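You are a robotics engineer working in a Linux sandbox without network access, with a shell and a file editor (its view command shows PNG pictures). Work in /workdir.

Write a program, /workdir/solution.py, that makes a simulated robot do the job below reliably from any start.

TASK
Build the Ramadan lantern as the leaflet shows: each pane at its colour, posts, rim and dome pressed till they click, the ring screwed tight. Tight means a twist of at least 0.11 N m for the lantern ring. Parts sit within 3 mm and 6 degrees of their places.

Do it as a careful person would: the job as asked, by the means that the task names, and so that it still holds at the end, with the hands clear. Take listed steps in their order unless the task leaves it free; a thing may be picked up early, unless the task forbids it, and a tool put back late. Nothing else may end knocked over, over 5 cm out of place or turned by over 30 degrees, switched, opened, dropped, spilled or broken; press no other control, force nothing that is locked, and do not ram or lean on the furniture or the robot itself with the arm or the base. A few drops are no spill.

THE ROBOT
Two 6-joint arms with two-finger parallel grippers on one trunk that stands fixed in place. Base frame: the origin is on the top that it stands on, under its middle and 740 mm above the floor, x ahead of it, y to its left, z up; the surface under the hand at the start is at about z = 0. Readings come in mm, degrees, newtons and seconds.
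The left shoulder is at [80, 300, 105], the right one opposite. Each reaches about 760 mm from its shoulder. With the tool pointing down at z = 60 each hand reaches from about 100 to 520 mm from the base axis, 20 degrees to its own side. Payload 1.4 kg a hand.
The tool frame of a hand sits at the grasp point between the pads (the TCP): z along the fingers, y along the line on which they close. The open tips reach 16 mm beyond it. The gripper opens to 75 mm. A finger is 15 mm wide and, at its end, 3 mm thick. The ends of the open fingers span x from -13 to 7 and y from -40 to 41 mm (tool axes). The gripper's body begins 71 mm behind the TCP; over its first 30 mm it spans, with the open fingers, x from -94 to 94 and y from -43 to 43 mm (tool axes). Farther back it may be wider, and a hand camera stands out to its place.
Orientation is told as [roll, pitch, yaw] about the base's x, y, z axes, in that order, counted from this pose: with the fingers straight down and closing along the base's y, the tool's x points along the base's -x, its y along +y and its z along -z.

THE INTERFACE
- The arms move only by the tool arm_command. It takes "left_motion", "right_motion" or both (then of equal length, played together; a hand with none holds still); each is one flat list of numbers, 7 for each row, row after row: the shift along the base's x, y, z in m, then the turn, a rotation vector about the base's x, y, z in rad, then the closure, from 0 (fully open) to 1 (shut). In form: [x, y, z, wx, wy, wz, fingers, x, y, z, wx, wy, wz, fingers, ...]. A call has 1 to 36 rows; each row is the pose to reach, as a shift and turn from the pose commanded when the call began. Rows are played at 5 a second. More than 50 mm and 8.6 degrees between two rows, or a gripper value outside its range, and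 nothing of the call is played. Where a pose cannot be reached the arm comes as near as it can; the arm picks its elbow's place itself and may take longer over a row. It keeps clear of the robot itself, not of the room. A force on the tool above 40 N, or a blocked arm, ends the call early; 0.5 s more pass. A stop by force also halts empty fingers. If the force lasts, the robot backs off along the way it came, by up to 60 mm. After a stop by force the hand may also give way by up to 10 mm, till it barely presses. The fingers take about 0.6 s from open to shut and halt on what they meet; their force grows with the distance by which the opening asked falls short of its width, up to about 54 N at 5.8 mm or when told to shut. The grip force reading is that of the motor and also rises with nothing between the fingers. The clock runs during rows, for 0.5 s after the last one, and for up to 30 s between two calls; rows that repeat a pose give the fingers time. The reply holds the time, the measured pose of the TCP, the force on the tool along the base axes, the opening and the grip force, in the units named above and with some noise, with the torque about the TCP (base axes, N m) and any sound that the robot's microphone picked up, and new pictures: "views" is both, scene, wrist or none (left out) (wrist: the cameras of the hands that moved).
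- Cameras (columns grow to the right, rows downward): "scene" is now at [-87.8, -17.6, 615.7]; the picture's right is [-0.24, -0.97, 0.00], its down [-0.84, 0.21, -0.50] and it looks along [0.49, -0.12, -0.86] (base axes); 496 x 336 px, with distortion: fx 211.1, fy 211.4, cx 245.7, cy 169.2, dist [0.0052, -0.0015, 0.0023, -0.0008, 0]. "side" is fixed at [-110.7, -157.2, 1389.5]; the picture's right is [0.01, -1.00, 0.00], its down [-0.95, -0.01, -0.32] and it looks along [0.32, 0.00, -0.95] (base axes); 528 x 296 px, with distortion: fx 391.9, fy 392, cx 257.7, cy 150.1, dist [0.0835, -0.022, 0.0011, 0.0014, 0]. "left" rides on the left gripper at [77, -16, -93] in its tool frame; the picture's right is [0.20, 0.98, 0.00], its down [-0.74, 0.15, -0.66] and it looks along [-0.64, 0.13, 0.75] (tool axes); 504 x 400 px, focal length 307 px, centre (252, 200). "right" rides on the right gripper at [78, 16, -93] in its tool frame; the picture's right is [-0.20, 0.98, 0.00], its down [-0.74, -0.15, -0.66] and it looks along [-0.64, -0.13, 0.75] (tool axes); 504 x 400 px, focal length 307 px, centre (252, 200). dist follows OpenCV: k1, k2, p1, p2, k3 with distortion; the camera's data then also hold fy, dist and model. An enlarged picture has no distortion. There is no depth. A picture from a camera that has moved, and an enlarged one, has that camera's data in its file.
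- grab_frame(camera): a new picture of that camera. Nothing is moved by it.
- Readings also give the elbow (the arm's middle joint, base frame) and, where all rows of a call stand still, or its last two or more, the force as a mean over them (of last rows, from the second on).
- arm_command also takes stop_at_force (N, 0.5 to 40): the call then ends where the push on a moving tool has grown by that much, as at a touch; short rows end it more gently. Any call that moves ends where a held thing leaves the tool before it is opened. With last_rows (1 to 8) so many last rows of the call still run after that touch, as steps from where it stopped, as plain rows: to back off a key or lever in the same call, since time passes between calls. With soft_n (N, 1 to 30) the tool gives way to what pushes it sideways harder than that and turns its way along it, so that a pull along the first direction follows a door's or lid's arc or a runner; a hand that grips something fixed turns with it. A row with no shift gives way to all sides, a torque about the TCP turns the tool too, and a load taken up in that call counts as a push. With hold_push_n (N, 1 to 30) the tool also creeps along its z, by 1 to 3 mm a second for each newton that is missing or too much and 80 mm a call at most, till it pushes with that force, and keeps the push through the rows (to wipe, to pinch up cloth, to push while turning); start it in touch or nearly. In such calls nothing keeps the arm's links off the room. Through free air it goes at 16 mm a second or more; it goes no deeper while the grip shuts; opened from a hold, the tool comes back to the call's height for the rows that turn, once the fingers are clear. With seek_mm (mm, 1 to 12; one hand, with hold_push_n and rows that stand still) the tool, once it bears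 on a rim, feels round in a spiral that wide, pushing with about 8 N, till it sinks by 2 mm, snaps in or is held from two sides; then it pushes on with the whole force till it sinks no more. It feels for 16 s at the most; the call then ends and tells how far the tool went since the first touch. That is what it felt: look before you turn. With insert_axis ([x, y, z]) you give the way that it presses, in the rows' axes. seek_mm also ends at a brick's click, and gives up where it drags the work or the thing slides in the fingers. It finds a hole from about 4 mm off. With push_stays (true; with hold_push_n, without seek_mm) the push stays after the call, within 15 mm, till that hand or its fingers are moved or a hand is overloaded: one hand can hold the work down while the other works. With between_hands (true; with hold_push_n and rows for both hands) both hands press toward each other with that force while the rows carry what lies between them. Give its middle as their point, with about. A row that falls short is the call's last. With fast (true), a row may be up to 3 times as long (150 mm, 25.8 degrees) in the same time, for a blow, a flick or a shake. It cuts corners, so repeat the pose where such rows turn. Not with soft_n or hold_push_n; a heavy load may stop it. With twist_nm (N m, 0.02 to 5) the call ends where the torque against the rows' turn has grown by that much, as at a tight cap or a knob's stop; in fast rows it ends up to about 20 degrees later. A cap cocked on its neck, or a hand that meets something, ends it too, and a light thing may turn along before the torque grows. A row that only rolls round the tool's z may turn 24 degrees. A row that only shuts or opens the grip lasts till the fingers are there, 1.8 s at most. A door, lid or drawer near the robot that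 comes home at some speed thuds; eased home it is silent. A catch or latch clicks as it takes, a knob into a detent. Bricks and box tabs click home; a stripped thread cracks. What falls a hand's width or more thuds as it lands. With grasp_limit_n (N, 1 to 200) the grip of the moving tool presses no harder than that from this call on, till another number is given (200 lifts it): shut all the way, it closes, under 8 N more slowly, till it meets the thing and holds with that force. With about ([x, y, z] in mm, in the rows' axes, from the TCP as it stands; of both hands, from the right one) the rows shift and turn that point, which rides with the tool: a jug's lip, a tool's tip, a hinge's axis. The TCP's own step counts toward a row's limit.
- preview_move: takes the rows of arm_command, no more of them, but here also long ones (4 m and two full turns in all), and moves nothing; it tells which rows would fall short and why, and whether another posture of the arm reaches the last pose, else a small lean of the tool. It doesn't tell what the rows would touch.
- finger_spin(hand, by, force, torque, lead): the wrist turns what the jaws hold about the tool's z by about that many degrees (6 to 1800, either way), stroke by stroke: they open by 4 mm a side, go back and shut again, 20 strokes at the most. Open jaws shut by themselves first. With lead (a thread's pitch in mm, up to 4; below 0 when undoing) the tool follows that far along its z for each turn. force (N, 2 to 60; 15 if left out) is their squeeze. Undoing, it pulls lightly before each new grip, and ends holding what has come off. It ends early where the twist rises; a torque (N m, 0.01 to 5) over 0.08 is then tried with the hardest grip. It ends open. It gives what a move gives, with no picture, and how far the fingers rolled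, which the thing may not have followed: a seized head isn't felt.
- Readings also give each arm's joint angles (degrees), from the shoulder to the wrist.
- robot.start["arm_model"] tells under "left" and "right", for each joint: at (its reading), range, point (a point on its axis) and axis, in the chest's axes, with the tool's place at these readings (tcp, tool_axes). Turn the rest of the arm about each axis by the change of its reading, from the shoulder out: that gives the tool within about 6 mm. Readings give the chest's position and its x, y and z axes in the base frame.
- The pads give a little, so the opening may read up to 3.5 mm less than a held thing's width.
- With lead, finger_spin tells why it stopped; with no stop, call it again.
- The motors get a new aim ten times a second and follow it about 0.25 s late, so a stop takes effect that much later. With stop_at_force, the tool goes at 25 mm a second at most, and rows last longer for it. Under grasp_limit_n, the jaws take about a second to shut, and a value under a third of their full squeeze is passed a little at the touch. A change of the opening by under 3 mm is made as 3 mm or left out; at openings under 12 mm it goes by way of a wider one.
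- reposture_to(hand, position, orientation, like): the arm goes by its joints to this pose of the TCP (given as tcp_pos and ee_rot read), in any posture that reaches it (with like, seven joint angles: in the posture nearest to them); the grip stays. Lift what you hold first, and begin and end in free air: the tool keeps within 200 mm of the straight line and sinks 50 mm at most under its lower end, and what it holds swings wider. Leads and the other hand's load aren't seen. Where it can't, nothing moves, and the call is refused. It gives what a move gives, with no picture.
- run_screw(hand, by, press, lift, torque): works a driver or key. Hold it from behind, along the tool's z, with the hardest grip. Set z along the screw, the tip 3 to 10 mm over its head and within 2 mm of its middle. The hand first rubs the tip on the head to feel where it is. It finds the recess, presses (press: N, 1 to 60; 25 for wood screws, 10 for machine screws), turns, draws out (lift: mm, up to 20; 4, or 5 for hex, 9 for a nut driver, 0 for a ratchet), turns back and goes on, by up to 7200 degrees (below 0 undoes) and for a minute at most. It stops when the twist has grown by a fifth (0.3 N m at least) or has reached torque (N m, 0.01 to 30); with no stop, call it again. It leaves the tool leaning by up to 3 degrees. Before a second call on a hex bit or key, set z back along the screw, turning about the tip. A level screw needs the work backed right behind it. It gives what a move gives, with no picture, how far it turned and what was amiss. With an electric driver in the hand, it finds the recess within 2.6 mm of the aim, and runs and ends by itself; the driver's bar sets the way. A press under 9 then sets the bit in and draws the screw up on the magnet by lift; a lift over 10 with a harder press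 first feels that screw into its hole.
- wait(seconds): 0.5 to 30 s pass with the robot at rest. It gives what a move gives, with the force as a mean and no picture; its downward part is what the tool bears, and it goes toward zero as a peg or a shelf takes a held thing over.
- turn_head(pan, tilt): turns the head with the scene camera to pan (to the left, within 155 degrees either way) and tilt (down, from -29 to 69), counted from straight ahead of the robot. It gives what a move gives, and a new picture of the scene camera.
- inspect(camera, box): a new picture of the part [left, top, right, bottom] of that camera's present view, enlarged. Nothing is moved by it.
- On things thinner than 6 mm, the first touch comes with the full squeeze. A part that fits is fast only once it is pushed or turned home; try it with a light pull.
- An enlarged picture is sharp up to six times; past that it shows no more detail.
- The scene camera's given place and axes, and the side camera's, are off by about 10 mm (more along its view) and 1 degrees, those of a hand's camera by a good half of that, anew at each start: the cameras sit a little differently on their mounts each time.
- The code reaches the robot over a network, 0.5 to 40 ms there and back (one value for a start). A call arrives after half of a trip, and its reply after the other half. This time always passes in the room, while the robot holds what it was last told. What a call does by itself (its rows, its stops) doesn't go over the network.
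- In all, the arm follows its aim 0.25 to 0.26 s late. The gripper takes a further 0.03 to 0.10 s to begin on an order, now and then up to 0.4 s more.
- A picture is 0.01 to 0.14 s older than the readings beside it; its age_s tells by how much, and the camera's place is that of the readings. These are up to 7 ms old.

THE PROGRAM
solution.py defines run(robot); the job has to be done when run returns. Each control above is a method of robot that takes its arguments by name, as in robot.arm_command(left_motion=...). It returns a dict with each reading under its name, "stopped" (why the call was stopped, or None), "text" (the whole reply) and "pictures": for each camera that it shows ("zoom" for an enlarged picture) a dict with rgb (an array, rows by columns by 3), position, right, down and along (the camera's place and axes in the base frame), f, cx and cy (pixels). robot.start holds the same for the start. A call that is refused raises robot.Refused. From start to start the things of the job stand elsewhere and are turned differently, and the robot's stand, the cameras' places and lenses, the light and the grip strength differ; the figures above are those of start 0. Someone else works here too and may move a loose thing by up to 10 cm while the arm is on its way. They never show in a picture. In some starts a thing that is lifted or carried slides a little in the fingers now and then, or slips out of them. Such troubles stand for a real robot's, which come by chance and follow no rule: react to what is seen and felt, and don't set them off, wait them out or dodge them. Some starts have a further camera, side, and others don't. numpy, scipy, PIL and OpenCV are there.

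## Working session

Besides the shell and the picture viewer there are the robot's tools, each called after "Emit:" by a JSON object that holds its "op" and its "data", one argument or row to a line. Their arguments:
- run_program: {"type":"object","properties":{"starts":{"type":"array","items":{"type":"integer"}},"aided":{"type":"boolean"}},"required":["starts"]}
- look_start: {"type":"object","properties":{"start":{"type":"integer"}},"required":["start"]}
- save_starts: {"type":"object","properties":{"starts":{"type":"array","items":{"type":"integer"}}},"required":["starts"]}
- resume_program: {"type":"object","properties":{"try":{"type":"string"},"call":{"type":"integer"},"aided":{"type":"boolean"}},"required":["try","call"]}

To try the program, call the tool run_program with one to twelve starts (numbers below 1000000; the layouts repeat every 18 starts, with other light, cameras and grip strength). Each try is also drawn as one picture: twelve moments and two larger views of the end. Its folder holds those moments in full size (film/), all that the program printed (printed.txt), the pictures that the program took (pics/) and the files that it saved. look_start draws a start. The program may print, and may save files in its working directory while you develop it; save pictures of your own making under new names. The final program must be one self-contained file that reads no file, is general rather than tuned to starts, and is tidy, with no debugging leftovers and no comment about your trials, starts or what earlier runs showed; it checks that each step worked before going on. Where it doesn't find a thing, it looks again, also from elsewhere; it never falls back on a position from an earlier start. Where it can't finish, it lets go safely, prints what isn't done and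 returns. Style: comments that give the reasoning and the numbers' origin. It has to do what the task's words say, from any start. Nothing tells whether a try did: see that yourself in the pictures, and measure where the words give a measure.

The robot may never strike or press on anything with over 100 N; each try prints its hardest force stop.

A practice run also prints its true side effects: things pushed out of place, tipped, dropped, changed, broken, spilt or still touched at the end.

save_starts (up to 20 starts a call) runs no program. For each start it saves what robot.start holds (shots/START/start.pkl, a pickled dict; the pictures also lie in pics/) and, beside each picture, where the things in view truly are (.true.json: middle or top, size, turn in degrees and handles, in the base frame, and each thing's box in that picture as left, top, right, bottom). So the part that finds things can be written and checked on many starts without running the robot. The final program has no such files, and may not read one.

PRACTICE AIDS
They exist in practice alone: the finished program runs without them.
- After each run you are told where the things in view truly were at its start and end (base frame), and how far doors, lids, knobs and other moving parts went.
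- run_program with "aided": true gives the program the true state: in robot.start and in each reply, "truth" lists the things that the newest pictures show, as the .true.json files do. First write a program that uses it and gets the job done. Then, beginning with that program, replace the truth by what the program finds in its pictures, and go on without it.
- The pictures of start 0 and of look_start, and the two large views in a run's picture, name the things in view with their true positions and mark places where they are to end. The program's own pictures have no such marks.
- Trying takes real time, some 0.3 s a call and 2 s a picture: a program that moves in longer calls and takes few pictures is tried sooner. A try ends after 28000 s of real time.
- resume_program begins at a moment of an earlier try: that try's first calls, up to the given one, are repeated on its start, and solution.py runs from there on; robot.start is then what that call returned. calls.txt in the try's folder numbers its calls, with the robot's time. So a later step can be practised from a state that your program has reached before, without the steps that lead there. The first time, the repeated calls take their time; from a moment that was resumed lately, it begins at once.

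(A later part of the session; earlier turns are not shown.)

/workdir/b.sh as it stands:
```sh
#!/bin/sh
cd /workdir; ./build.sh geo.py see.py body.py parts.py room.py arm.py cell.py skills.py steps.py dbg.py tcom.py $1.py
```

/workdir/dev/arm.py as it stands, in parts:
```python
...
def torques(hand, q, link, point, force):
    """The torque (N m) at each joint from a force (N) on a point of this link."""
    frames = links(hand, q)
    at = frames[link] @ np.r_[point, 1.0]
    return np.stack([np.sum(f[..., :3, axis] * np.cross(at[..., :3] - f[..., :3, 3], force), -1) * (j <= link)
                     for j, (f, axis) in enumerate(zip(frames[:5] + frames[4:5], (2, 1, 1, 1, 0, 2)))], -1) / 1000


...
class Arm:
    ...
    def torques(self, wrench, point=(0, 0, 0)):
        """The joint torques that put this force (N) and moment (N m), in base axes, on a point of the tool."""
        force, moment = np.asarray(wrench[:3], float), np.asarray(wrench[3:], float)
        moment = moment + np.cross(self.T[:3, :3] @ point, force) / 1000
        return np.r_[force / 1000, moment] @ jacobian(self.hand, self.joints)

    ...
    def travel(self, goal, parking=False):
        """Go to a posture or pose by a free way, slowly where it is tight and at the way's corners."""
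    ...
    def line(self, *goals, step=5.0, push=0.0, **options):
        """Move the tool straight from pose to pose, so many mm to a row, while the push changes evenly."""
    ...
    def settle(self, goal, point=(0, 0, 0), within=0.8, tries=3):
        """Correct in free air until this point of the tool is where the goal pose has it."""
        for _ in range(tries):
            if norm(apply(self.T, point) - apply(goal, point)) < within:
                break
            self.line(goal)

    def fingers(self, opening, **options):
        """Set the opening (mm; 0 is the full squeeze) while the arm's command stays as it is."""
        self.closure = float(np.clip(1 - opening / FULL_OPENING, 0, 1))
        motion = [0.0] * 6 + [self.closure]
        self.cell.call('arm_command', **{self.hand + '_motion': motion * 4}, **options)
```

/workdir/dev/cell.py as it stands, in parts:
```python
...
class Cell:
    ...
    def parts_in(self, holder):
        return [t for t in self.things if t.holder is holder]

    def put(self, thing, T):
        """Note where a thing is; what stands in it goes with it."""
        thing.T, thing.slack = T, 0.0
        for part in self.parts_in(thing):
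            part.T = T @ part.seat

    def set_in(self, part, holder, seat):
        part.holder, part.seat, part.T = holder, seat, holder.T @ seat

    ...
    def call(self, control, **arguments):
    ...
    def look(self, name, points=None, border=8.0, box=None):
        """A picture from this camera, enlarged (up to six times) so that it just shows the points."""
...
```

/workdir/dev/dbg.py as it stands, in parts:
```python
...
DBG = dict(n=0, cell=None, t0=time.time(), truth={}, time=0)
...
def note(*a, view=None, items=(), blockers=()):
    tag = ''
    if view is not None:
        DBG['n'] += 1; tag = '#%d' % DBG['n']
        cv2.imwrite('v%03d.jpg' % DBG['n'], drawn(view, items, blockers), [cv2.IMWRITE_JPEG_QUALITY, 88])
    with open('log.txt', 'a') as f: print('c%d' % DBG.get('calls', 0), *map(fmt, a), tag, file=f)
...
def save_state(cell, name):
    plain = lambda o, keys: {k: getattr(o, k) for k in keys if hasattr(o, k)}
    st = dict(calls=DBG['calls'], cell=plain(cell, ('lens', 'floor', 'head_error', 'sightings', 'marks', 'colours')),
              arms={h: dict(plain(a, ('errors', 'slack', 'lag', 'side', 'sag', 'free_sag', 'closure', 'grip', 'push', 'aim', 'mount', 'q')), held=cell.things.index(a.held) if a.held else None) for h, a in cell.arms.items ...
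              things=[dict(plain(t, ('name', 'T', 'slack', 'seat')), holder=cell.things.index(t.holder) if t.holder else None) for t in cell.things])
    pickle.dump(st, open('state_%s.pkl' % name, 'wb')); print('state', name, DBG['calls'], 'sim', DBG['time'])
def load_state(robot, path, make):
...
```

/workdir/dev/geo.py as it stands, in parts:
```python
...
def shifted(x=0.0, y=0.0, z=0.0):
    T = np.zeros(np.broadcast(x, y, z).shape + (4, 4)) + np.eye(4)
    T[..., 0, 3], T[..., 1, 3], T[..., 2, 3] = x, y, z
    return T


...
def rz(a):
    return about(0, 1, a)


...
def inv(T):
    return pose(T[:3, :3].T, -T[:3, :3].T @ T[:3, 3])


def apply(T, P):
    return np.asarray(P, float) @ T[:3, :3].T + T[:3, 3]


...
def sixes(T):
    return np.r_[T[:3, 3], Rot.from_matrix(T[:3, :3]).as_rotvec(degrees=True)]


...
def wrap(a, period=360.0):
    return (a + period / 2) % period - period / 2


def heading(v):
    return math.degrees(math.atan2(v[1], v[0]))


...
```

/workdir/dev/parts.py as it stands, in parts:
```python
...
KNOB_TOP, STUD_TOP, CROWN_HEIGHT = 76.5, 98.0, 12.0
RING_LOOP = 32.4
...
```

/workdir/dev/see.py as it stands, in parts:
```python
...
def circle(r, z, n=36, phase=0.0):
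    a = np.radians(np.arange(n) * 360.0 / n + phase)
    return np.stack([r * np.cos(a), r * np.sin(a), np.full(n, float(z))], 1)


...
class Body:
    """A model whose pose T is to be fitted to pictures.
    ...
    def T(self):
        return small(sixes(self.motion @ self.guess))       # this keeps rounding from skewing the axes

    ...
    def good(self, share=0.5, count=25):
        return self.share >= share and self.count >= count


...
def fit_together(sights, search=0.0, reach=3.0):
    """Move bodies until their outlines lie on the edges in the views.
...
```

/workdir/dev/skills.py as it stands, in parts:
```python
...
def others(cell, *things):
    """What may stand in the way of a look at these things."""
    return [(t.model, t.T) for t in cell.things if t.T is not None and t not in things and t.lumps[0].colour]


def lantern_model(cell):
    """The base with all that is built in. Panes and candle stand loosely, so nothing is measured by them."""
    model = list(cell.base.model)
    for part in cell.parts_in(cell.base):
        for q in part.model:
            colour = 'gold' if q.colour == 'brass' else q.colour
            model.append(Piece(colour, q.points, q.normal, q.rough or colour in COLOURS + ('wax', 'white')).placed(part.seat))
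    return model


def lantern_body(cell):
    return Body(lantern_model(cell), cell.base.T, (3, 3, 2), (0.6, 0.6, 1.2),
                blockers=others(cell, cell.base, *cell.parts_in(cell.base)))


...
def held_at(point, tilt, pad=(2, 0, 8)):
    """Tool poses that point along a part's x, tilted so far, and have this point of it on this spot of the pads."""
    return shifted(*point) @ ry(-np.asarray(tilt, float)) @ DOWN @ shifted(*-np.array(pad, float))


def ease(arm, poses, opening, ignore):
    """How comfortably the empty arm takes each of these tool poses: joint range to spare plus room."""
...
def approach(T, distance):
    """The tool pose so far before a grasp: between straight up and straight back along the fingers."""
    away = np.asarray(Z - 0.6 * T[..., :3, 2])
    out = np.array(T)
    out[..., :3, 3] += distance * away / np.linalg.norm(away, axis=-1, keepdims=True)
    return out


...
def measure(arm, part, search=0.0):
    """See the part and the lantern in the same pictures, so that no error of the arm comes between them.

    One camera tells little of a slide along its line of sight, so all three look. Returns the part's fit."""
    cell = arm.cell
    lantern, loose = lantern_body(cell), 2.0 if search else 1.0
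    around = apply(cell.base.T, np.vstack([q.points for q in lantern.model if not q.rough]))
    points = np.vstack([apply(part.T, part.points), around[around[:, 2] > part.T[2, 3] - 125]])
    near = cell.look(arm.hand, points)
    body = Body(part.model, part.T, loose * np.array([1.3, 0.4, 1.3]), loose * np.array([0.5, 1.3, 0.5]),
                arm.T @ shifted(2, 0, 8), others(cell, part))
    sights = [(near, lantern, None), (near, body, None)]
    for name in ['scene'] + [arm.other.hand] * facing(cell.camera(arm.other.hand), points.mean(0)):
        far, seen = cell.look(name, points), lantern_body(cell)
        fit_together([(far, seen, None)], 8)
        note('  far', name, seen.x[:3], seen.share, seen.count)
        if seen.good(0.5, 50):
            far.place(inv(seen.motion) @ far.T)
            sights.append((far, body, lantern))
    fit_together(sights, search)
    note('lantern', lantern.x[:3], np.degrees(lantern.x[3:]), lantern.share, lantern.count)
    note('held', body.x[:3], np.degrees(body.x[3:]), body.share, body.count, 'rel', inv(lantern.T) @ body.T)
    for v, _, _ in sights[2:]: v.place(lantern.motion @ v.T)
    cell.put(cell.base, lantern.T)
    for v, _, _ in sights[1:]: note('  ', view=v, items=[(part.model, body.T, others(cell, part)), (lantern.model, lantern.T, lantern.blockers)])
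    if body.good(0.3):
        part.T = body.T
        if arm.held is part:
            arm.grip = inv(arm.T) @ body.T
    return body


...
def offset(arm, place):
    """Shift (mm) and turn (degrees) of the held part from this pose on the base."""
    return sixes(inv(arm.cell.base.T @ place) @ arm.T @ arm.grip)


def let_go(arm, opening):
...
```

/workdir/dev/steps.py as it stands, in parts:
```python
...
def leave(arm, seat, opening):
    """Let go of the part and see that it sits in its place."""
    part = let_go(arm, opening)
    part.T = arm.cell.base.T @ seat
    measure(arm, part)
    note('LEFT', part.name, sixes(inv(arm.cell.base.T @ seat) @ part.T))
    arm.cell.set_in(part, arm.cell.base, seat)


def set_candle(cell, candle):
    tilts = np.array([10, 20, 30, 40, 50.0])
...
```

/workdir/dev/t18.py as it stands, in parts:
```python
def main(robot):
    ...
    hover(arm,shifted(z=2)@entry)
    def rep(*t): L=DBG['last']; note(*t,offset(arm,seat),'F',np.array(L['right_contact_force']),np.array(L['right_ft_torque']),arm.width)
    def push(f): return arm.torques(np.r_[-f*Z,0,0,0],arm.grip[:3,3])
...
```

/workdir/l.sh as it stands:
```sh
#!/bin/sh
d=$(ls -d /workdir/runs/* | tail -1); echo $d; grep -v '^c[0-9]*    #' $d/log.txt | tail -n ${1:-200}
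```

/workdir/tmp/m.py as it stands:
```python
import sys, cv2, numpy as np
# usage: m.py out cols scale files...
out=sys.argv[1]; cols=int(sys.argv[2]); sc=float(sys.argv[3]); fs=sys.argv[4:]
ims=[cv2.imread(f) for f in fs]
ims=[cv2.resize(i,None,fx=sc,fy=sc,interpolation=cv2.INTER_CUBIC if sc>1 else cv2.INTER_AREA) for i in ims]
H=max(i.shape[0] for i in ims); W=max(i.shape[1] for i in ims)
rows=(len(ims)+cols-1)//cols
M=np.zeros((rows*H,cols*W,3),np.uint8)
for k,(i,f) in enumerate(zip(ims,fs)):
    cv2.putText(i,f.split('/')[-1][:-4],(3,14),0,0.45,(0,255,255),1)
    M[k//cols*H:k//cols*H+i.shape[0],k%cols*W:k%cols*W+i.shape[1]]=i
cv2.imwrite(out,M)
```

View /workdir/tmp/a.png

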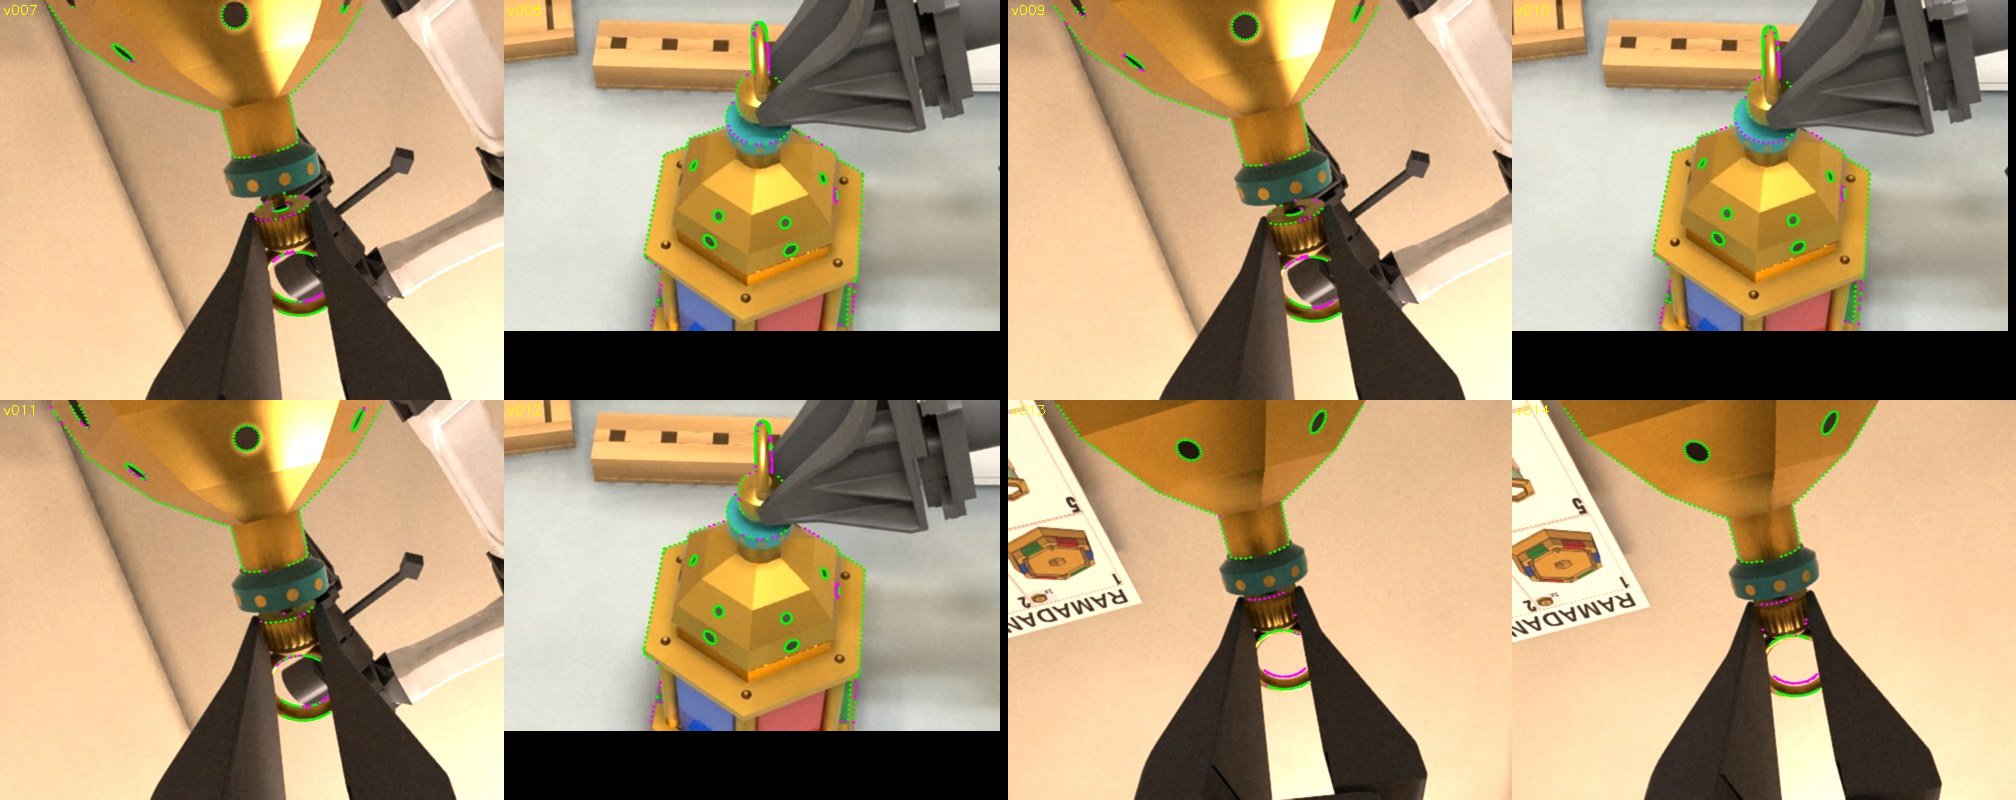

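```bash
cd /workdir; python3 - <<'EOF'
s=open('dev/skills.py').read()
s=s.replace('''def lantern_model(cell):
    """The base with all that is built in. Panes and candle stand loosely, so nothing is measured by them."""
    model = list(cell.base.model)
    for part in cell.parts_in(cell.base):
''','''def lantern_model(cell, parts):
    """The base with these built-in parts. Panes and candle stand loosely, so nothing is measured by them."""
    model = list(cell.base.model)
    for part in parts:
''')
s=s.replace('''def lantern_body(cell):
    return Body(lantern_model(cell), cell.base.T, (3, 3, 2), (0.6, 0.6, 1.2),
                blockers=others(cell, cell.base, *cell.parts_in(cell.base)))
''','''def lantern_body(cell, without=None):
    parts = [part for part in cell.parts_in(cell.base) if part is not without]
    return Body(lantern_model(cell, parts), cell.base.T, (3, 3, 2), (0.6, 0.6, 1.2), blockers=others(cell, cell.base, *parts))
''')
s=s.replace("lantern, loose = lantern_body(cell), 2.0","lantern, loose = lantern_body(cell, part), 2.0")
s=s.replace("cell.look(name, points), lantern_body(cell)","cell.look(name, points), lantern_body(cell, part)")
s=s.replace('''    body = Body(part.model, part.T, loose * np.array([1.3, 0.4, 1.3]), loose * np.array([0.5, 1.3, 0.5]),
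                arm.T @ shifted(2, 0, 8), others(cell, part))
''','''    if part is arm.held:
        body = Body(part.model, part.T, loose * np.array([1.3, 0.4, 1.3]), loose * np.array([0.5, 1.3, 0.5]),
                    arm.T @ shifted(2, 0, 8), others(cell, part))
    else:
        fit_together([(near, lantern, None)], 8)
        cell.put(cell.base, lantern.T)
        lantern, body = lantern_body(cell, part), Body(part.model, part.T, (1, 1, 3), (1.5, 1.5, 6), blockers=others(cell, part))
''')
s=s.replace('''    if body.good(0.3):
        part.T = body.T
        if arm.held is part:
            arm.grip = inv(arm.T) @ body.T
''','''    if body.good(0.3) and part is arm.held:
        part.T, arm.grip = body.T, inv(arm.T) @ body.T
''')
open('dev/skills.py','w').write(s)
s=open('dev/steps.py').read()
s=s.replace('''    part.T = arm.cell.base.T @ seat
    measure(arm, part)
    note('LEFT', part.name, sixes(inv(arm.cell.base.T @ seat) @ part.T))
    arm.cell.set_in(part, arm.cell.base, seat)
''','''    arm.cell.set_in(part, arm.cell.base, seat)
    found = measure(arm, part)
    note('LEFT', part.name, sixes(inv(part.T) @ found.T), found.share)
''')
open('dev/steps.py','w').write(s)
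EOF
cat > dev/t19.py <<'EOF'
def main(robot):
    cell=load_state(robot,'/workdir/runs/034_start12/state_turned.pkl',make)
    ring=cell.ring; arm=cell.right; base=cell.base
    seat=cell.crown.seat@shifted(z=CROWN_HEIGHT)
    def rep(*t): L=DBG['last']; note(*t,offset(arm,seat),'F',np.array(L['right_contact_force']),np.array(L['right_ft_torque']),arm.width)
    off=offset(arm,seat); z,yaw=off[2],heading((inv(base.T@seat)@ring.T)[:,0])
    let_go(arm,60)
    G=held_at((0,0,RING_LOOP),60,(0,0,10))
    angles=np.arange(0,360,5)
    ok=ease(arm,base.T@seat@rz(angles)@G,66,[ring])
    note(''.join('#' if x>12 else '+' if x>0 else '.' for x in ok))
    mid=heading(np.sum(circle(1,0,72)[ok>10],0)); start=mid+45
    for n in range(12):
        cell.set_in(ring,base,shifted(z=z)@seat@rz(yaw))
        a=start+wrap(yaw-start,90)
        pose_at=lambda b:base.T@shifted(z=z)@seat@rz(b)@G
        arm.closure=1-66/75
        if n==0: arm.travel(approach(pose_at(a),40)); arm.line(pose_at(a))
        else: arm.line(*[pose_at(b) for b in np.linspace(start-90,a,7)[1:]],step=12)
        F=measure(arm,ring); rel=inv(base.T@seat)@F.T; z=rel[2,3]; d=wrap(heading(rel[:,0])-yaw); yaw+=d; a+=d
        note('RING',n,z,yaw,d,base.T,F.share)
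        arm.settle(pose_at(a),(0,0,10),1.5,2)
        arm.fingers(0); ring.holder=None; arm.held,arm.grip=ring,inv(arm.T)@base.T@shifted(z=z)@seat@rz(yaw); rep('closed')
        save_state(cell,'grip%d'%n)
        try:
            arm.line(*[pose_at(b) for b in np.linspace(a,start-90,10)[1:]],step=6,touching=True,twist_nm=0.15); rep('stroke')
        except Stopped:
            rep('STOP'); break
        yaw=heading((inv(base.T@seat)@ring.T)[:,0]); arm.held=None; arm.fingers(66)
    else: return
    for m in (0.05,0.1,0.15,0.2,0.25,0.3,0.35,0.4):
        for k in range(2):
            b=heading((inv(base.T@seat)@arm.T@inv(G))[:,0])
            arm.line(pose_at(b-1),step=1,push=arm.torques([0,0,0,0,0,-m],(0,0,10)),touching=True); rep('m',m,cell.heard)
    measure(arm,ring); note(base.T)
EOF
./b.sh t19
```

```text
(no output)
```

Emit:
{"op": "resume_program", "data": {
  "try": "034_start12",
  "call": 748,
  "aided": true
}}

```text
start 12: the program ran to its end; ended at 1499 s after 96 calls; force stops 0; side effects: none; picture: runs/035_start12/film.png
truly, at the start (base frame, mm): lantern base middle [335.0, -110.0, 19.0], turned -87.0 degrees; lantern candle middle [337.0, 400.0, 29.0], turned -149.0 degrees; red pane middle [461.0, 346.0, 56.0], turned 10.0 degrees; green pane middle [475.0, 268.0, 56.0], turned 10.0 degrees; blue pane middle [488.0, 189.0, 56.0], turned 10.0 degrees; red pane middle [468.0, 307.0, 56.0], turned 10.0 degrees; green pane middle [481.0, 228.0, 56.0], turned 10.0 degrees; blue pane middle [495.0, 149.0, 56.0], turned 10.0 degrees; lantern crown middle [174.0, -211.0, 6.0], turned -109.0 degrees; lantern post middle [452.0, 92.0, 54.0], turned -92.0 degrees; lantern post middle [451.0, 52.0, 54.0], turned -92.0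 degrees; lantern post middle [449.0, 12.0, 54.0], turned -92.0 degrees; lantern post middle [448.0, -28.0, 54.0], turned -92.0 degrees; lantern post middle [447.0, -68.0, 54.0], turned -92.0 degrees; lantern post middle [445.0, -108.0, 54.0], turned -92.0 degrees; lantern rim middle [295.0, 138.0, 8.0], turned 111.0 degrees
truly, at the end (base frame, mm): lantern base middle [231.0, -13.0, 19.0], turned -67.0 degrees; red pane middle [186.0, -31.0, 67.0], turned -67.0 degrees; green pane middle [225.0, -61.0, 67.0], turned -7.0 degrees; blue pane middle [193.0, 17.0, 67.0], turned -127.0 degrees; lantern crown middle [231.0, -13.0, 208.0], turned -88.0 degrees; lantern post middle [253.0, -65.0, 79.0], turned -145.0 degrees; lantern post middle [265.0, 32.0, 79.0], turned -83.0 degrees; lantern post middle [210.0, 39.0, 79.0], turned -98.0 degrees; lantern post middle [176.0, -6.0, 79.0], turned -8.0 degrees; lantern post middle [197.0, -57.0, 79.0], turned -97.0 degrees; lantern rim middle [231.0, -13.0, 128.0], turned 173.0 degrees; lantern dome middle [231.0, -13.0, 175.0], turned 53.0 degrees; lantern ring middle [231.0, -13.0, 243.0], turned 109.0 degrees; post rack middle [449.0, -8.0, 14.0], turned -92.0 degrees; pane rack middle [477.0, 250.0, 11.0], turned -80.0 degrees; lantern leaflet middle [484.0, -355.0, 147.0], turned -90.0 degrees
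state grip0 757 sim 1282.0
state grip1 765 sim 1302.4
state grip2 773 sim 1319.7
state grip3 780 sim 1337.4
state grip4 788 sim 1356.6
state grip5 796 sim 1374.3
state grip6 803 sim 1390.4
state grip7 811 sim 1412.6
state grip8 819 sim 1431.3
state grip9 826 sim 1448.9
state grip10 834 sim 1469.1
state grip11 842 sim 1489.1
real 1087 sim 1499 calls 844 arm 886 pics 24
```

```bash
cd /workdir; ./l.sh 190 | grep -v '  far \| lantern \| held ';  d=$(ls -d runs/* | tail -1); python3 tmp/m.py tmp/a.png 4 1 $(ls $d/v*.jpg | head -4) $(ls $d/v*.jpg | tail -4)
```

```text
/workdir/runs/035_start12
c750 .............#########################.................................. 
c754 RING 0 7.13 -14.45 -4.09 [237.14 -9.19 -0.66 0.2 0.15 -66.02] 0.70 
c757 closed [ -0.  0.  7.13 0.  0. -14.45] F [ 0.2 2.2 -0.1] [-0.02 0.03 -0.01] 4.30 
c758 stroke [ 1.23 0.23 8.36 0.48 -0.08 -98.93] F [ 2.2 -1.7 -1.1] [-0.06 0.31 0. ] 4.30 
c762 RING 1 5.68 -100.49 -1.74 [237.85 -10.64 0.65 0.43 0.34 -66.18] 0.71 
c765 closed [ 0.  0.  5.68 0.  0. -100.49] F [-1.4 1.6 -0.1] [ 0.07 -0.02 0.03] 36.50 
c766 stroke [ -1.84 -1.06 6.14 0.09 -0. 170.96] F [ 0.8 -1.3 0.2] [-0.12 -0.03 0.02] 36.50 
c770 RING 2 6.44 171.49 0.28 [236.98 -9.5 0.45 0.16 0.2 -64.87] 0.72 
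c773 closed [ 0.  0.  6.44 0.  0. 171.49] F [ 1.3 -1.1 0.6] [-0.06 -0.03 0.01] 4.60 
c774 stroke [ 0.46 -0.51 7.84 0.34 -0.15 80.31] F [ 1.2 -1.1 -2.2] [ 0.02 -0.12 0. ] 4.60 
c778 RING 3 5.15 80.26 -0.11 [237.9 -10.54 0.73 0.51 0.35 -64.86] 0.71 
c780 closed [ 0. 0. 5.15 -0. -0. 80.26] F [ 1. 2.3 -0.4] [-0.06 0.1 -0.01] 36.50 
c781 stroke [-2.13 -0.93 6.24 0.07 0.06 -8.84] F [ 0.9 -0.4 -1.5] [-0.2 -0.09 0.06] 36.50 
c785 RING 4 5.85 -8.54 0.19 [237.18 -9.07 0.36 0.24 0.33 -65.02] 0.72 
c788 closed [-0. -0. 5.85 0. 0. -8.54] F [-0.4 -0.9 -0.2] [ 0.03 -0.06 0.03] 4.90 
c789 stroke [ 0.04 -0.33 5.99 0.09 0.16 -99.23] F [-0.1 -1.7 -0.9] [-0.02 0.04 0.05] 4.90 
c793 RING 5 4.66 -99.77 -0.81 [238.1 -10.12 0.73 0.55 0.44 -65.15] 0.72 
c796 closed [ -0.  0.  4.66 0. -0. -99.77] F [2.3 1.7 0.2] [-0.07 0.24 -0.02] 36.50 
c797 stroke [ -1.64 -0.77 6.08 -0.03 -0.58 171.3 ] F [ 0.7 0.3 -2.1] [-0.18 -0.1 0.04] 36.50 
c801 RING 6 5.37 171.85 0.64 [237.21 -8.95 0.34 0.21 0.42 -64.74] 0.71 
c803 closed [ -0. -0.  5.37 0. -0. 171.85] F [-0.6 -0.5 0.3] [-0.02 -0.04 0.02] 4.60 
c804 stroke [ 0.79 -0.96 5.4 -0.22 -0.52 79.99] F [ 3.2 -0.7 -2.1] [0. 0.11 0.06] 4.60 
c808 RING 7 4.14 80.37 0.27 [237.83 -10.21 0.74 0.59 0.5 -64.82] 0.73 
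c811 closed [ 0. 0. 4.14 -0. -0. 80.37] F [2.1 0.7 0.3] [-0.02 0.05 0.02] 36.50 
c812 stroke [-1.95 -0.79 5.26 0.08 -0.17 -8.5 ] F [ 0.1 0.4 -1.6] [-0.2 -0.05 0.04] 36.50 
c816 RING 8 4.33 -7.83 0.67 [237.74 -8.49 0.48 0.55 0.55 -65.22] 0.74 
c819 closed [ 0. -0. 4.33 0. -0. -7.83] F [0.8 2.3 0.2] [ 0.05 0.24 -0.01] 4.90 
c820 stroke [ -0.06 0.7 5.09 0.64 0.47 -99.02] F [ 1.1 -1.6 -1. ] [-0.08 -0.11 0.02] 4.90 
c824 RING 9 3.74 -99.28 -0.41 [238.25 -9.43 0.49 0.64 0.57 -65.38] 0.72 
c826 closed [ 0. -0.  3.74 0. -0. -99.28] F [0.6 2.3 1.4] [-0.04 0.1 -0.04] 36.50 
c827 stroke [ -1.76 -1.06 4.43 -0.67 -0.57 171.22] F [ 0.1 -1.2 -2.6] [-0.11 0.01 0.06] 36.50 
c831 RING 10 4.38 171.78 0.29 [237.37 -8.45 0.35 0.28 0.48 -65.19] 0.72 
c834 closed [ -0.  0.  4.38 -0. -0. 171.78] F [-0.2 2.4 0.2] [-0.05 0.01 0.04] 4.60 
c835 stroke [ 1.13 0.1 5.63 0.01 -0.31 80.84] F [-0.3 -1. -2.6] [ 0.03 -0.29 0.03] 4.60 
c839 RING 11 3.23 78.19 -2.92 [238.4 -10.05 0.48 0.62 0.64 -64.88] 0.69 
c842 closed [ 0. -0. 3.23 0. -0. 78.19] F [ 1.1 -0.6 -0.4] [ 0.01 0.03 -0.02] 36.50 
c843 stroke [-1.51 -1.22 4.34 0.46 -0.5 -8.56] F [-0.2 -2.2 -1.8] [-0.04 -0.01 0.02] 36.50 
```

View /workdir/tmp/a.png

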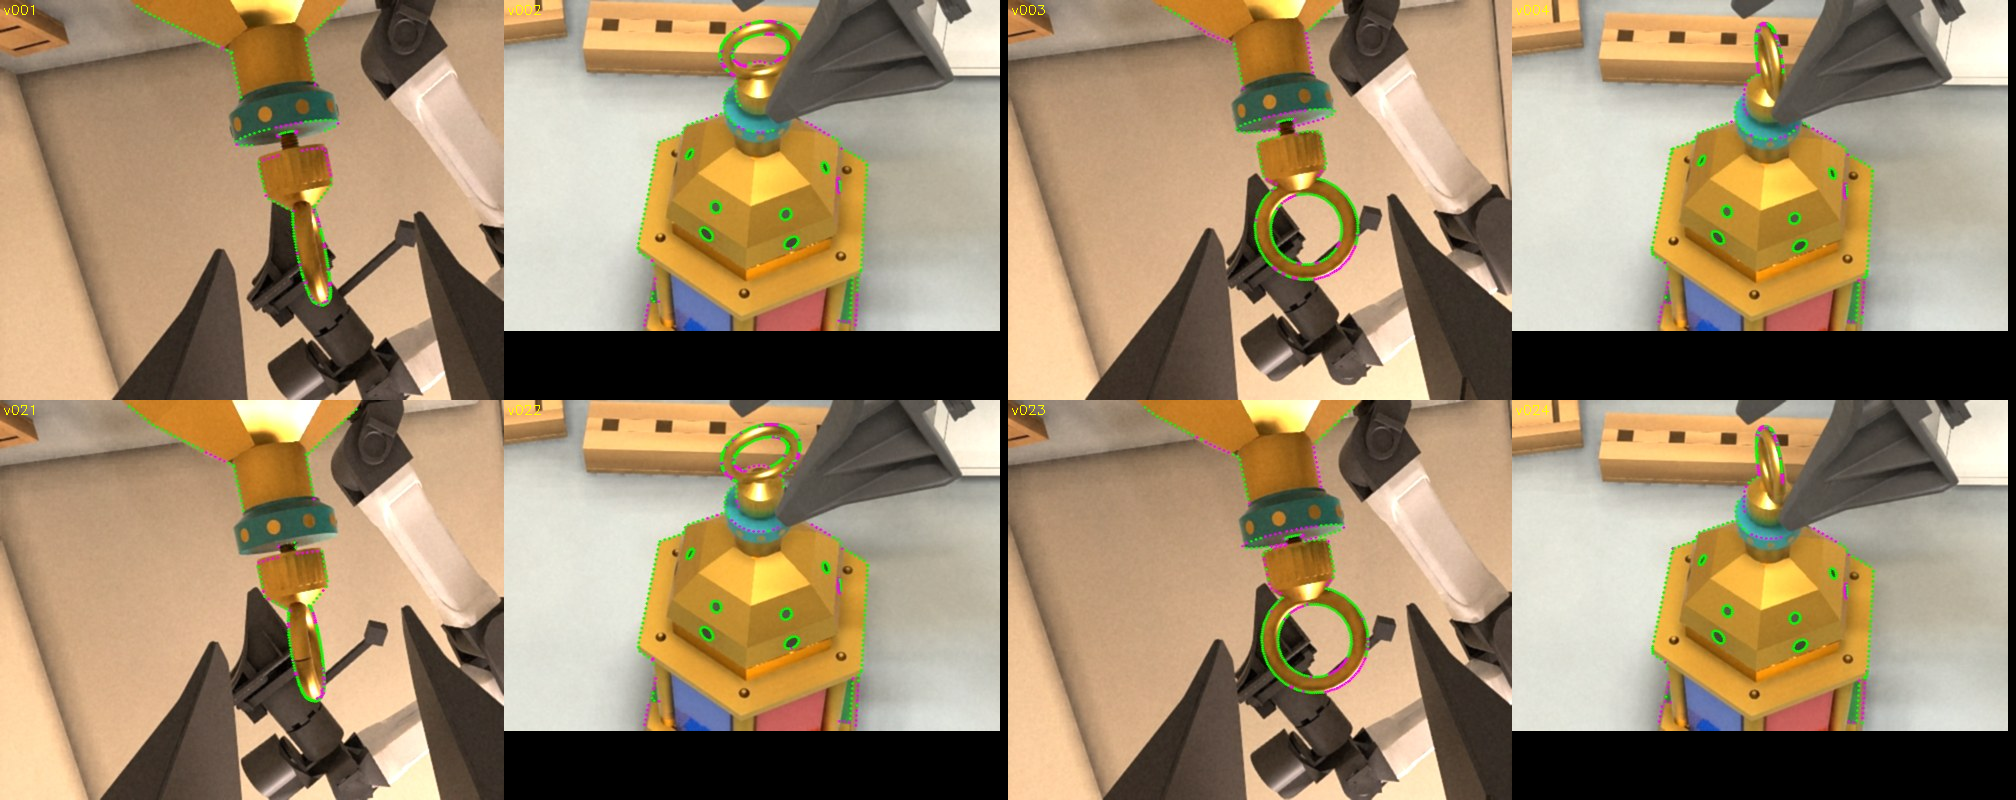

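```bash
cd /workdir; python3 - <<'EOF'
s=open('dev/arm.py').read()
s=s.replace("""        self.cell.call('arm_command', **{self.hand + '_motion': motion * 4}, **options)""","""        self.cell.call('arm_command', **{self.hand + '_motion': motion}, **options)     # the row waits for the fingers""")
open('dev/arm.py','w').write(s)
EOF
cat > dev/t19.py <<'EOF'
def main(robot):
    cell=load_state(robot,'/workdir/runs/035_start12/state_grip11.pkl',make)
    ring=cell.ring; arm=cell.right; base=cell.base
    seat=cell.crown.seat@shifted(z=CROWN_HEIGHT)
    def rep(*t): L=DBG['last']; note(*t,offset(arm,seat),'F',np.array(L['right_contact_force']),np.array(L['right_ft_torque']),arm.width,DBG['time'])
    z,yaw=3.6,78.19
    G=held_at((0,0,RING_LOOP),60,(0,0,10))
    start=125+45; a=start+wrap(yaw-start,90)
    pose_at=lambda b:base.T@shifted(z=z)@seat@rz(b)@G
    for n in range(20):
        try:
            arm.line(*[pose_at(b) for b in np.linspace(a,start-90,13)[1:]],step=14 if z>1.2 else 6,touching=True,twist_nm=0.12,rest=0); rep('stroke',z)
        except Stopped:
            rep('STOP'); break
        yaw=heading((inv(base.T@seat)@ring.T)[:,0]); arm.held=None; arm.fingers(60); z-=0.25
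        cell.set_in(ring,base,shifted(z=z)@seat@rz(yaw))
        a=start+wrap(yaw-start,90)
        arm.line(*[pose_at(b) for b in np.linspace(start-90,a,13)[1:]],step=14,rest=0)
        if n%3==2:
            F=measure(arm,ring); rel=inv(base.T@seat)@F.T; d=wrap(heading(rel[:,0])-yaw); yaw+=d; a+=d
            note('RING',n,rel[2,3],yaw,d,base.T,F.share)
        note('miss',apply(arm.T,(0,0,10))-apply(pose_at(a),(0,0,10)),arm.width)
        arm.fingers(0); ring.holder=None; arm.held,arm.grip=ring,inv(arm.T)@base.T@shifted(z=z)@seat@rz(yaw)
        save_state(cell,'grip%d'%n)
    else: return
    for m in (0.05,0.1,0.15,0.2,0.25,0.3,0.35,0.4):
        for k in range(2):
            b=heading((inv(base.T@seat)@arm.T@inv(G))[:,0])
            arm.line(pose_at(b-1),step=1,push=arm.torques([0,0,0,0,0,-m],(0,0,10)),touching=True); rep('m',m,cell.heard)
    measure(arm,ring); note(base.T)
EOF
./b.sh t19
```

```text
(no output)
```

Emit:
{"op": "resume_program", "data": {
  "try": "035_start12",
  "call": 842,
  "aided": true
}}

```text
start 12: the program ran to its end; ended at 1676 s after 75 calls; force stops 0; side effects: fl ring is still touched; picture: runs/036_start12/film.png
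truly, at the start (base frame, mm): lantern base middle [335.0, -110.0, 19.0], turned -87.0 degrees; lantern candle middle [337.0, 400.0, 29.0], turned -149.0 degrees; red pane middle [461.0, 346.0, 56.0], turned 10.0 degrees; green pane middle [475.0, 268.0, 56.0], turned 10.0 degrees; blue pane middle [488.0, 189.0, 56.0], turned 10.0 degrees; red pane middle [468.0, 307.0, 56.0], turned 10.0 degrees; green pane middle [481.0, 228.0, 56.0], turned 10.0 degrees; blue pane middle [495.0, 149.0, 56.0], turned 10.0 degrees; lantern crown middle [174.0, -211.0, 6.0], turned -109.0 degrees; lantern post middle [452.0, 92.0, 54.0], turned -92.0 degrees; lantern post middle [451.0, 52.0, 54.0], turned -92.0 degrees; lantern post middle [449.0, 12.0, 54.0], turned -92.0 degrees; lantern post middle [448.0, -28.0, 54.0], turned -92.0 degrees; lantern post middle [447.0, -68.0, 54.0], turned -92.0 degrees; lantern post middle [445.0, -108.0, 54.0], turned -92.0 degrees; lantern rim middle [295.0, 138.0, 8.0], turned 111.0 degrees
truly, at the end (base frame, mm): lantern base middle [231.0, -13.0, 19.0], turned -67.0 degrees; red pane middle [186.0, -31.0, 67.0], turned -68.0 degrees; green pane middle [225.0, -61.0, 67.0], turned -8.0 degrees; blue pane middle [193.0, 17.0, 67.0], turned -127.0 degrees; lantern crown middle [231.0, -13.0, 208.0], turned -89.0 degrees; lantern post middle [253.0, -65.0, 79.0], turned -145.0 degrees; lantern post middle [265.0, 31.0, 79.0], turned -83.0 degrees; lantern post middle [210.0, 39.0, 79.0], turned -98.0 degrees; lantern post middle [176.0, -6.0, 79.0], turned -8.0 degrees; lantern post middle [197.0, -58.0, 79.0], turned -98.0 degrees; lantern rim middle [231.0, -13.0, 128.0], turned 173.0 degrees; lantern dome middle [231.0, -13.0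, 175.0], turned 53.0 degrees; lantern ring middle [231.0, -13.0, 241.0], turned 176.0 degrees; post rack middle [449.0, -8.0, 14.0], turned -92.0 degrees; pane rack middle [477.0, 250.0, 11.0], turned -80.0 degrees; lantern leaflet middle [484.0, -355.0, 147.0], turned -90.0 degrees
state grip0 846 sim 1500.0
state grip1 850 sim 1513.5
state grip2 856 sim 1526.3
state grip3 860 sim 1540.8
state grip4 864 sim 1552.7
state grip5 870 sim 1565.8
state grip6 874 sim 1576.8
state grip7 878 sim 1588.2
state grip8 884 sim 1601.1
state grip9 888 sim 1612.9
state grip10 892 sim 1629.1
state grip11 898 sim 1648.3
real 1901 sim 1676 calls 917 arm 980 pics 10
```

```bash
cd /workdir; ./l.sh 190 | grep -v '  far \| lantern \| held '
```

```text
/workdir/runs/036_start12
c843 stroke 3.60 [-1.96 -2.29 4.45 -0.16 -0.42 -8.61] F [ 0.4 -0.8 0.3] [-0.18 -0.1 0.07] 36.50 1493.70 
c845 miss [ 1.12 1. -0.04] 59.40 
c847 stroke 3.35 [ -3.25 -1.73 3.35 -0.36 0.08 -99.82] F [ 1.3 -0.3 -1.9] [-0.1 -0.04 0.04] 4.90 1507.20 
c849 miss [-0.39 0.83 -0.01] 59.70 
c851 stroke 3.10 [ -2.55 -1.77 3.13 -0.45 -0.38 171.18] F [ 1.1 -0.7 -1.3] [-0.31 -0.08 0.1 ] 36.50 1518.80 
c855 RING 2 3.24 171.12 -0.17 [237.07 -8.67 0.91 0.28 0.54 -64.91] 0.70 
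c855 miss [-0.81 -3.39 0.31] 59.70 
c857 stroke 2.85 [ 0.06 0.11 2.65 -0.59 0.39 80.77] F [-0.7 -4.1 -1.9] [ 0.15 -0.27 0.04] 4.90 1533.90 
c859 miss [-0.6 -0.02 -1.09] 60.30 
c861 stroke 2.60 [ -0.11 -0.18 2.6 -0.01 -0.17 -10.16] F [ 0.4 -2.2 1.5] [0.02 0.01 0.04] 36.50 1547.10 
c863 miss [0.06 0.4 0.75] 59.70 
c865 stroke 2.35 [ 0.41 0.27 2.44 0.64 0.26 -99.82] F [ 0.3 -1.6 -1.8] [-0.01 -0.13 0.03] 4.60 1559.00 
c869 RING 5 1.64 -100.29 -0.58 [237.74 -9.22 0.8 0.55 0.85 -65.05] 0.67 
c869 miss [-1.44 1.8 -0.62] 60.30 
c871 stroke 2.10 [ -2.35 -1.55 1.82 -0.7 -0.07 170.17] F [ 2.1 -0.2 -0.4] [-0.25 -0.09 0.05] 36.50 1571.00 
c873 miss [1.05 0.61 0.76] 59.70 
c875 stroke 1.85 [-2.59 -1.56 1.68 -0.33 0.1 80.75] F [ 1.1 -1.4 -2.4] [-0.06 -0.15 0.06] 4.90 1581.40 
c877 miss [ 0. -0.78 -0.07] 60.60 
c879 stroke 1.60 [-1.83 -1.57 1.46 0.08 -0.53 -9.24] F [ 0.7 -0.7 -0.7] [-0.16 -0.01 0.04] 36.50 1594.20 
c883 RING 8 1.74 -9.40 -0.27 [237.73 -7.08 0.39 0.53 0.82 -65.3 ] 0.73 
c883 miss [-1.86 -1.78 -0.38] 59.70 
c885 stroke 1.35 [ 1.07 -0.36 1.58 0.42 -0.79 -99.78] F [ 0.7 -2.3 -1.6] [ 0.05 -0.04 0.09] 4.30 1606.80 
c887 miss [-0.33 0.07 0.88] 59.70 
c889 stroke 1.10 [ 0.45 -0.6 1. -0.96 -0.14 169.8 ] F [ 1.8 -1.7 -1.6] [ 0. -0.01 0.01] 36.50 1623.50 
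c891 miss [ 0.61 0.09 -0.02] 59.70 
c893 stroke 0.85 [ 0.5 -0.81 0.72 -0.59 -0.34 80.48] F [ 2.1 0.5 -2.6] [-0.09 -0.02 0.05] 4.60 1641.20 
c897 RING 11 0.47 80.79 0.20 [238.61 -6.83 1.  0.76 1.13 -65.59] 0.65 
c897 miss [-2.04 1.12 -1.65] 59.40 
c899   TEXT stopped in row 8 (right hand): the torque grew by the amount asked; the commanded pose is now the measured one ['stopped in row 8 (right hand): the torque grew by the amount asked; the commanded pose is now the measured one'] ['stopped', 'text', 'time', 'stopped in row 8 (right hand)', 'truth', 'pictures'] 
c899 STOP [-0.45 -0.52 1.04 0.69 -0.13 63.54] F [-1.3 0.1 0.5] [ 0.01 0.13 -0.02] 36.50 1652.40 
c900 m 0.05  [-0.07 -0.43 0.8 0.65 -0.1 63.48] F [ 0.8 2.5 -1.4] [0.06 0.02 0.06] 36.50 1653.80 
c901 m 0.05  [-0.1 -0.42 0.69 0.64 -0.07 63.47] F [ 0.8 1.9 -1.2] [0.01 0.01 0.08] 36.50 1655.10 
c902 m 0.10  [-0.3 -0.56 -0.1 0.41 -0.1 63.21] F [ 0.3 0.5 -1.2] [0.06 0.09 0.11] 36.50 1656.40 
c903 m 0.10  [ 0.2 -0.27 0.43 0.39 -0.19 62.99] F [1.3 2.4 0.5] [-0.02 0.03 0.1 ] 36.50 1657.90 
c904 m 0.15  [ 0.15 -0.53 -0.13 0.43 -0.12 62.96] F [1.3 1.2 0.3] [-0.01 0.14 0.06] 36.50 1659.30 
c905 m 0.15  [-0.39 -0.83 -0.05 0.36 -0.05 62.83] F [ 1.1 -0.2 0.8] [0.02 0.02 0.1 ] 36.50 1660.80 
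c906 m 0.20  [-0.44 -0.73 -0.22 0.39 -0.06 62.83] F [1.7 2. 0.7] [-0.01 0.13 0.06] 36.50 1662.30 
c907 m 0.20  [ 0.01 -0.45 -0.23 0.39 -0.08 62.64] F [1. 1.8 0.2] [-0.03 0.08 0.05] 36.50 1663.90 
c908 m 0.25  [ 0.17 -0.32 -0.21 0.39 -0.06 62.5 ] F [0.7 1.1 1. ] [-0.09 0.01 0.09] 36.50 1665.40 
c909 m 0.25  [ 0.09 -0.16 0. 0.46 -0.06 62.49] F [1.4 1.5 0. ] [0.02 0.03 0.07] 36.50 1667.00 
c910 m 0.30  [ 0.01 -0.23 0.11 0.45 -0.09 62.45] F [1.1 0.1 0.5] [0.04 0.12 0.14] 36.50 1668.50 
c911 m 0.30  [ 0.51 -0.04 0.1 0.35 -0.02 62.04] F [1.1 2.3 0.2] [ 0. -0.05 0.07] 36.50 1670.00 
c912 m 0.35  [-0.23 -0.29 0.72 0.31 -0.16 61.97] F [-0.1 -1.2 0.7] [ 0.03 -0.1 0.11] 36.50 1671.40 
c913 m 0.35  [ 0.14 -0.4 -0.03 0.4 -0.1 61.65] F [1.7 2.3 0.5] [-0.05 0.03 0.07] 36.50 1672.70 
c914 m 0.40  [ 0.01 -0.38 -0.07 0.28 -0.13 61.23] F [ 1.1 0.4 -0.8] [ 0.03 -0.06 0.1 ] 36.50 1674.20 
c915 m 0.40  [ 0.2 -0.31 0.04 0.24 -0.09 61.07] F [1.8 1.5 1.5] [0. 0.04 0.15] 36.50 1675.80 
c917 [238.07 -8.3 0.85 1.06 1.2 -66.27] 
```

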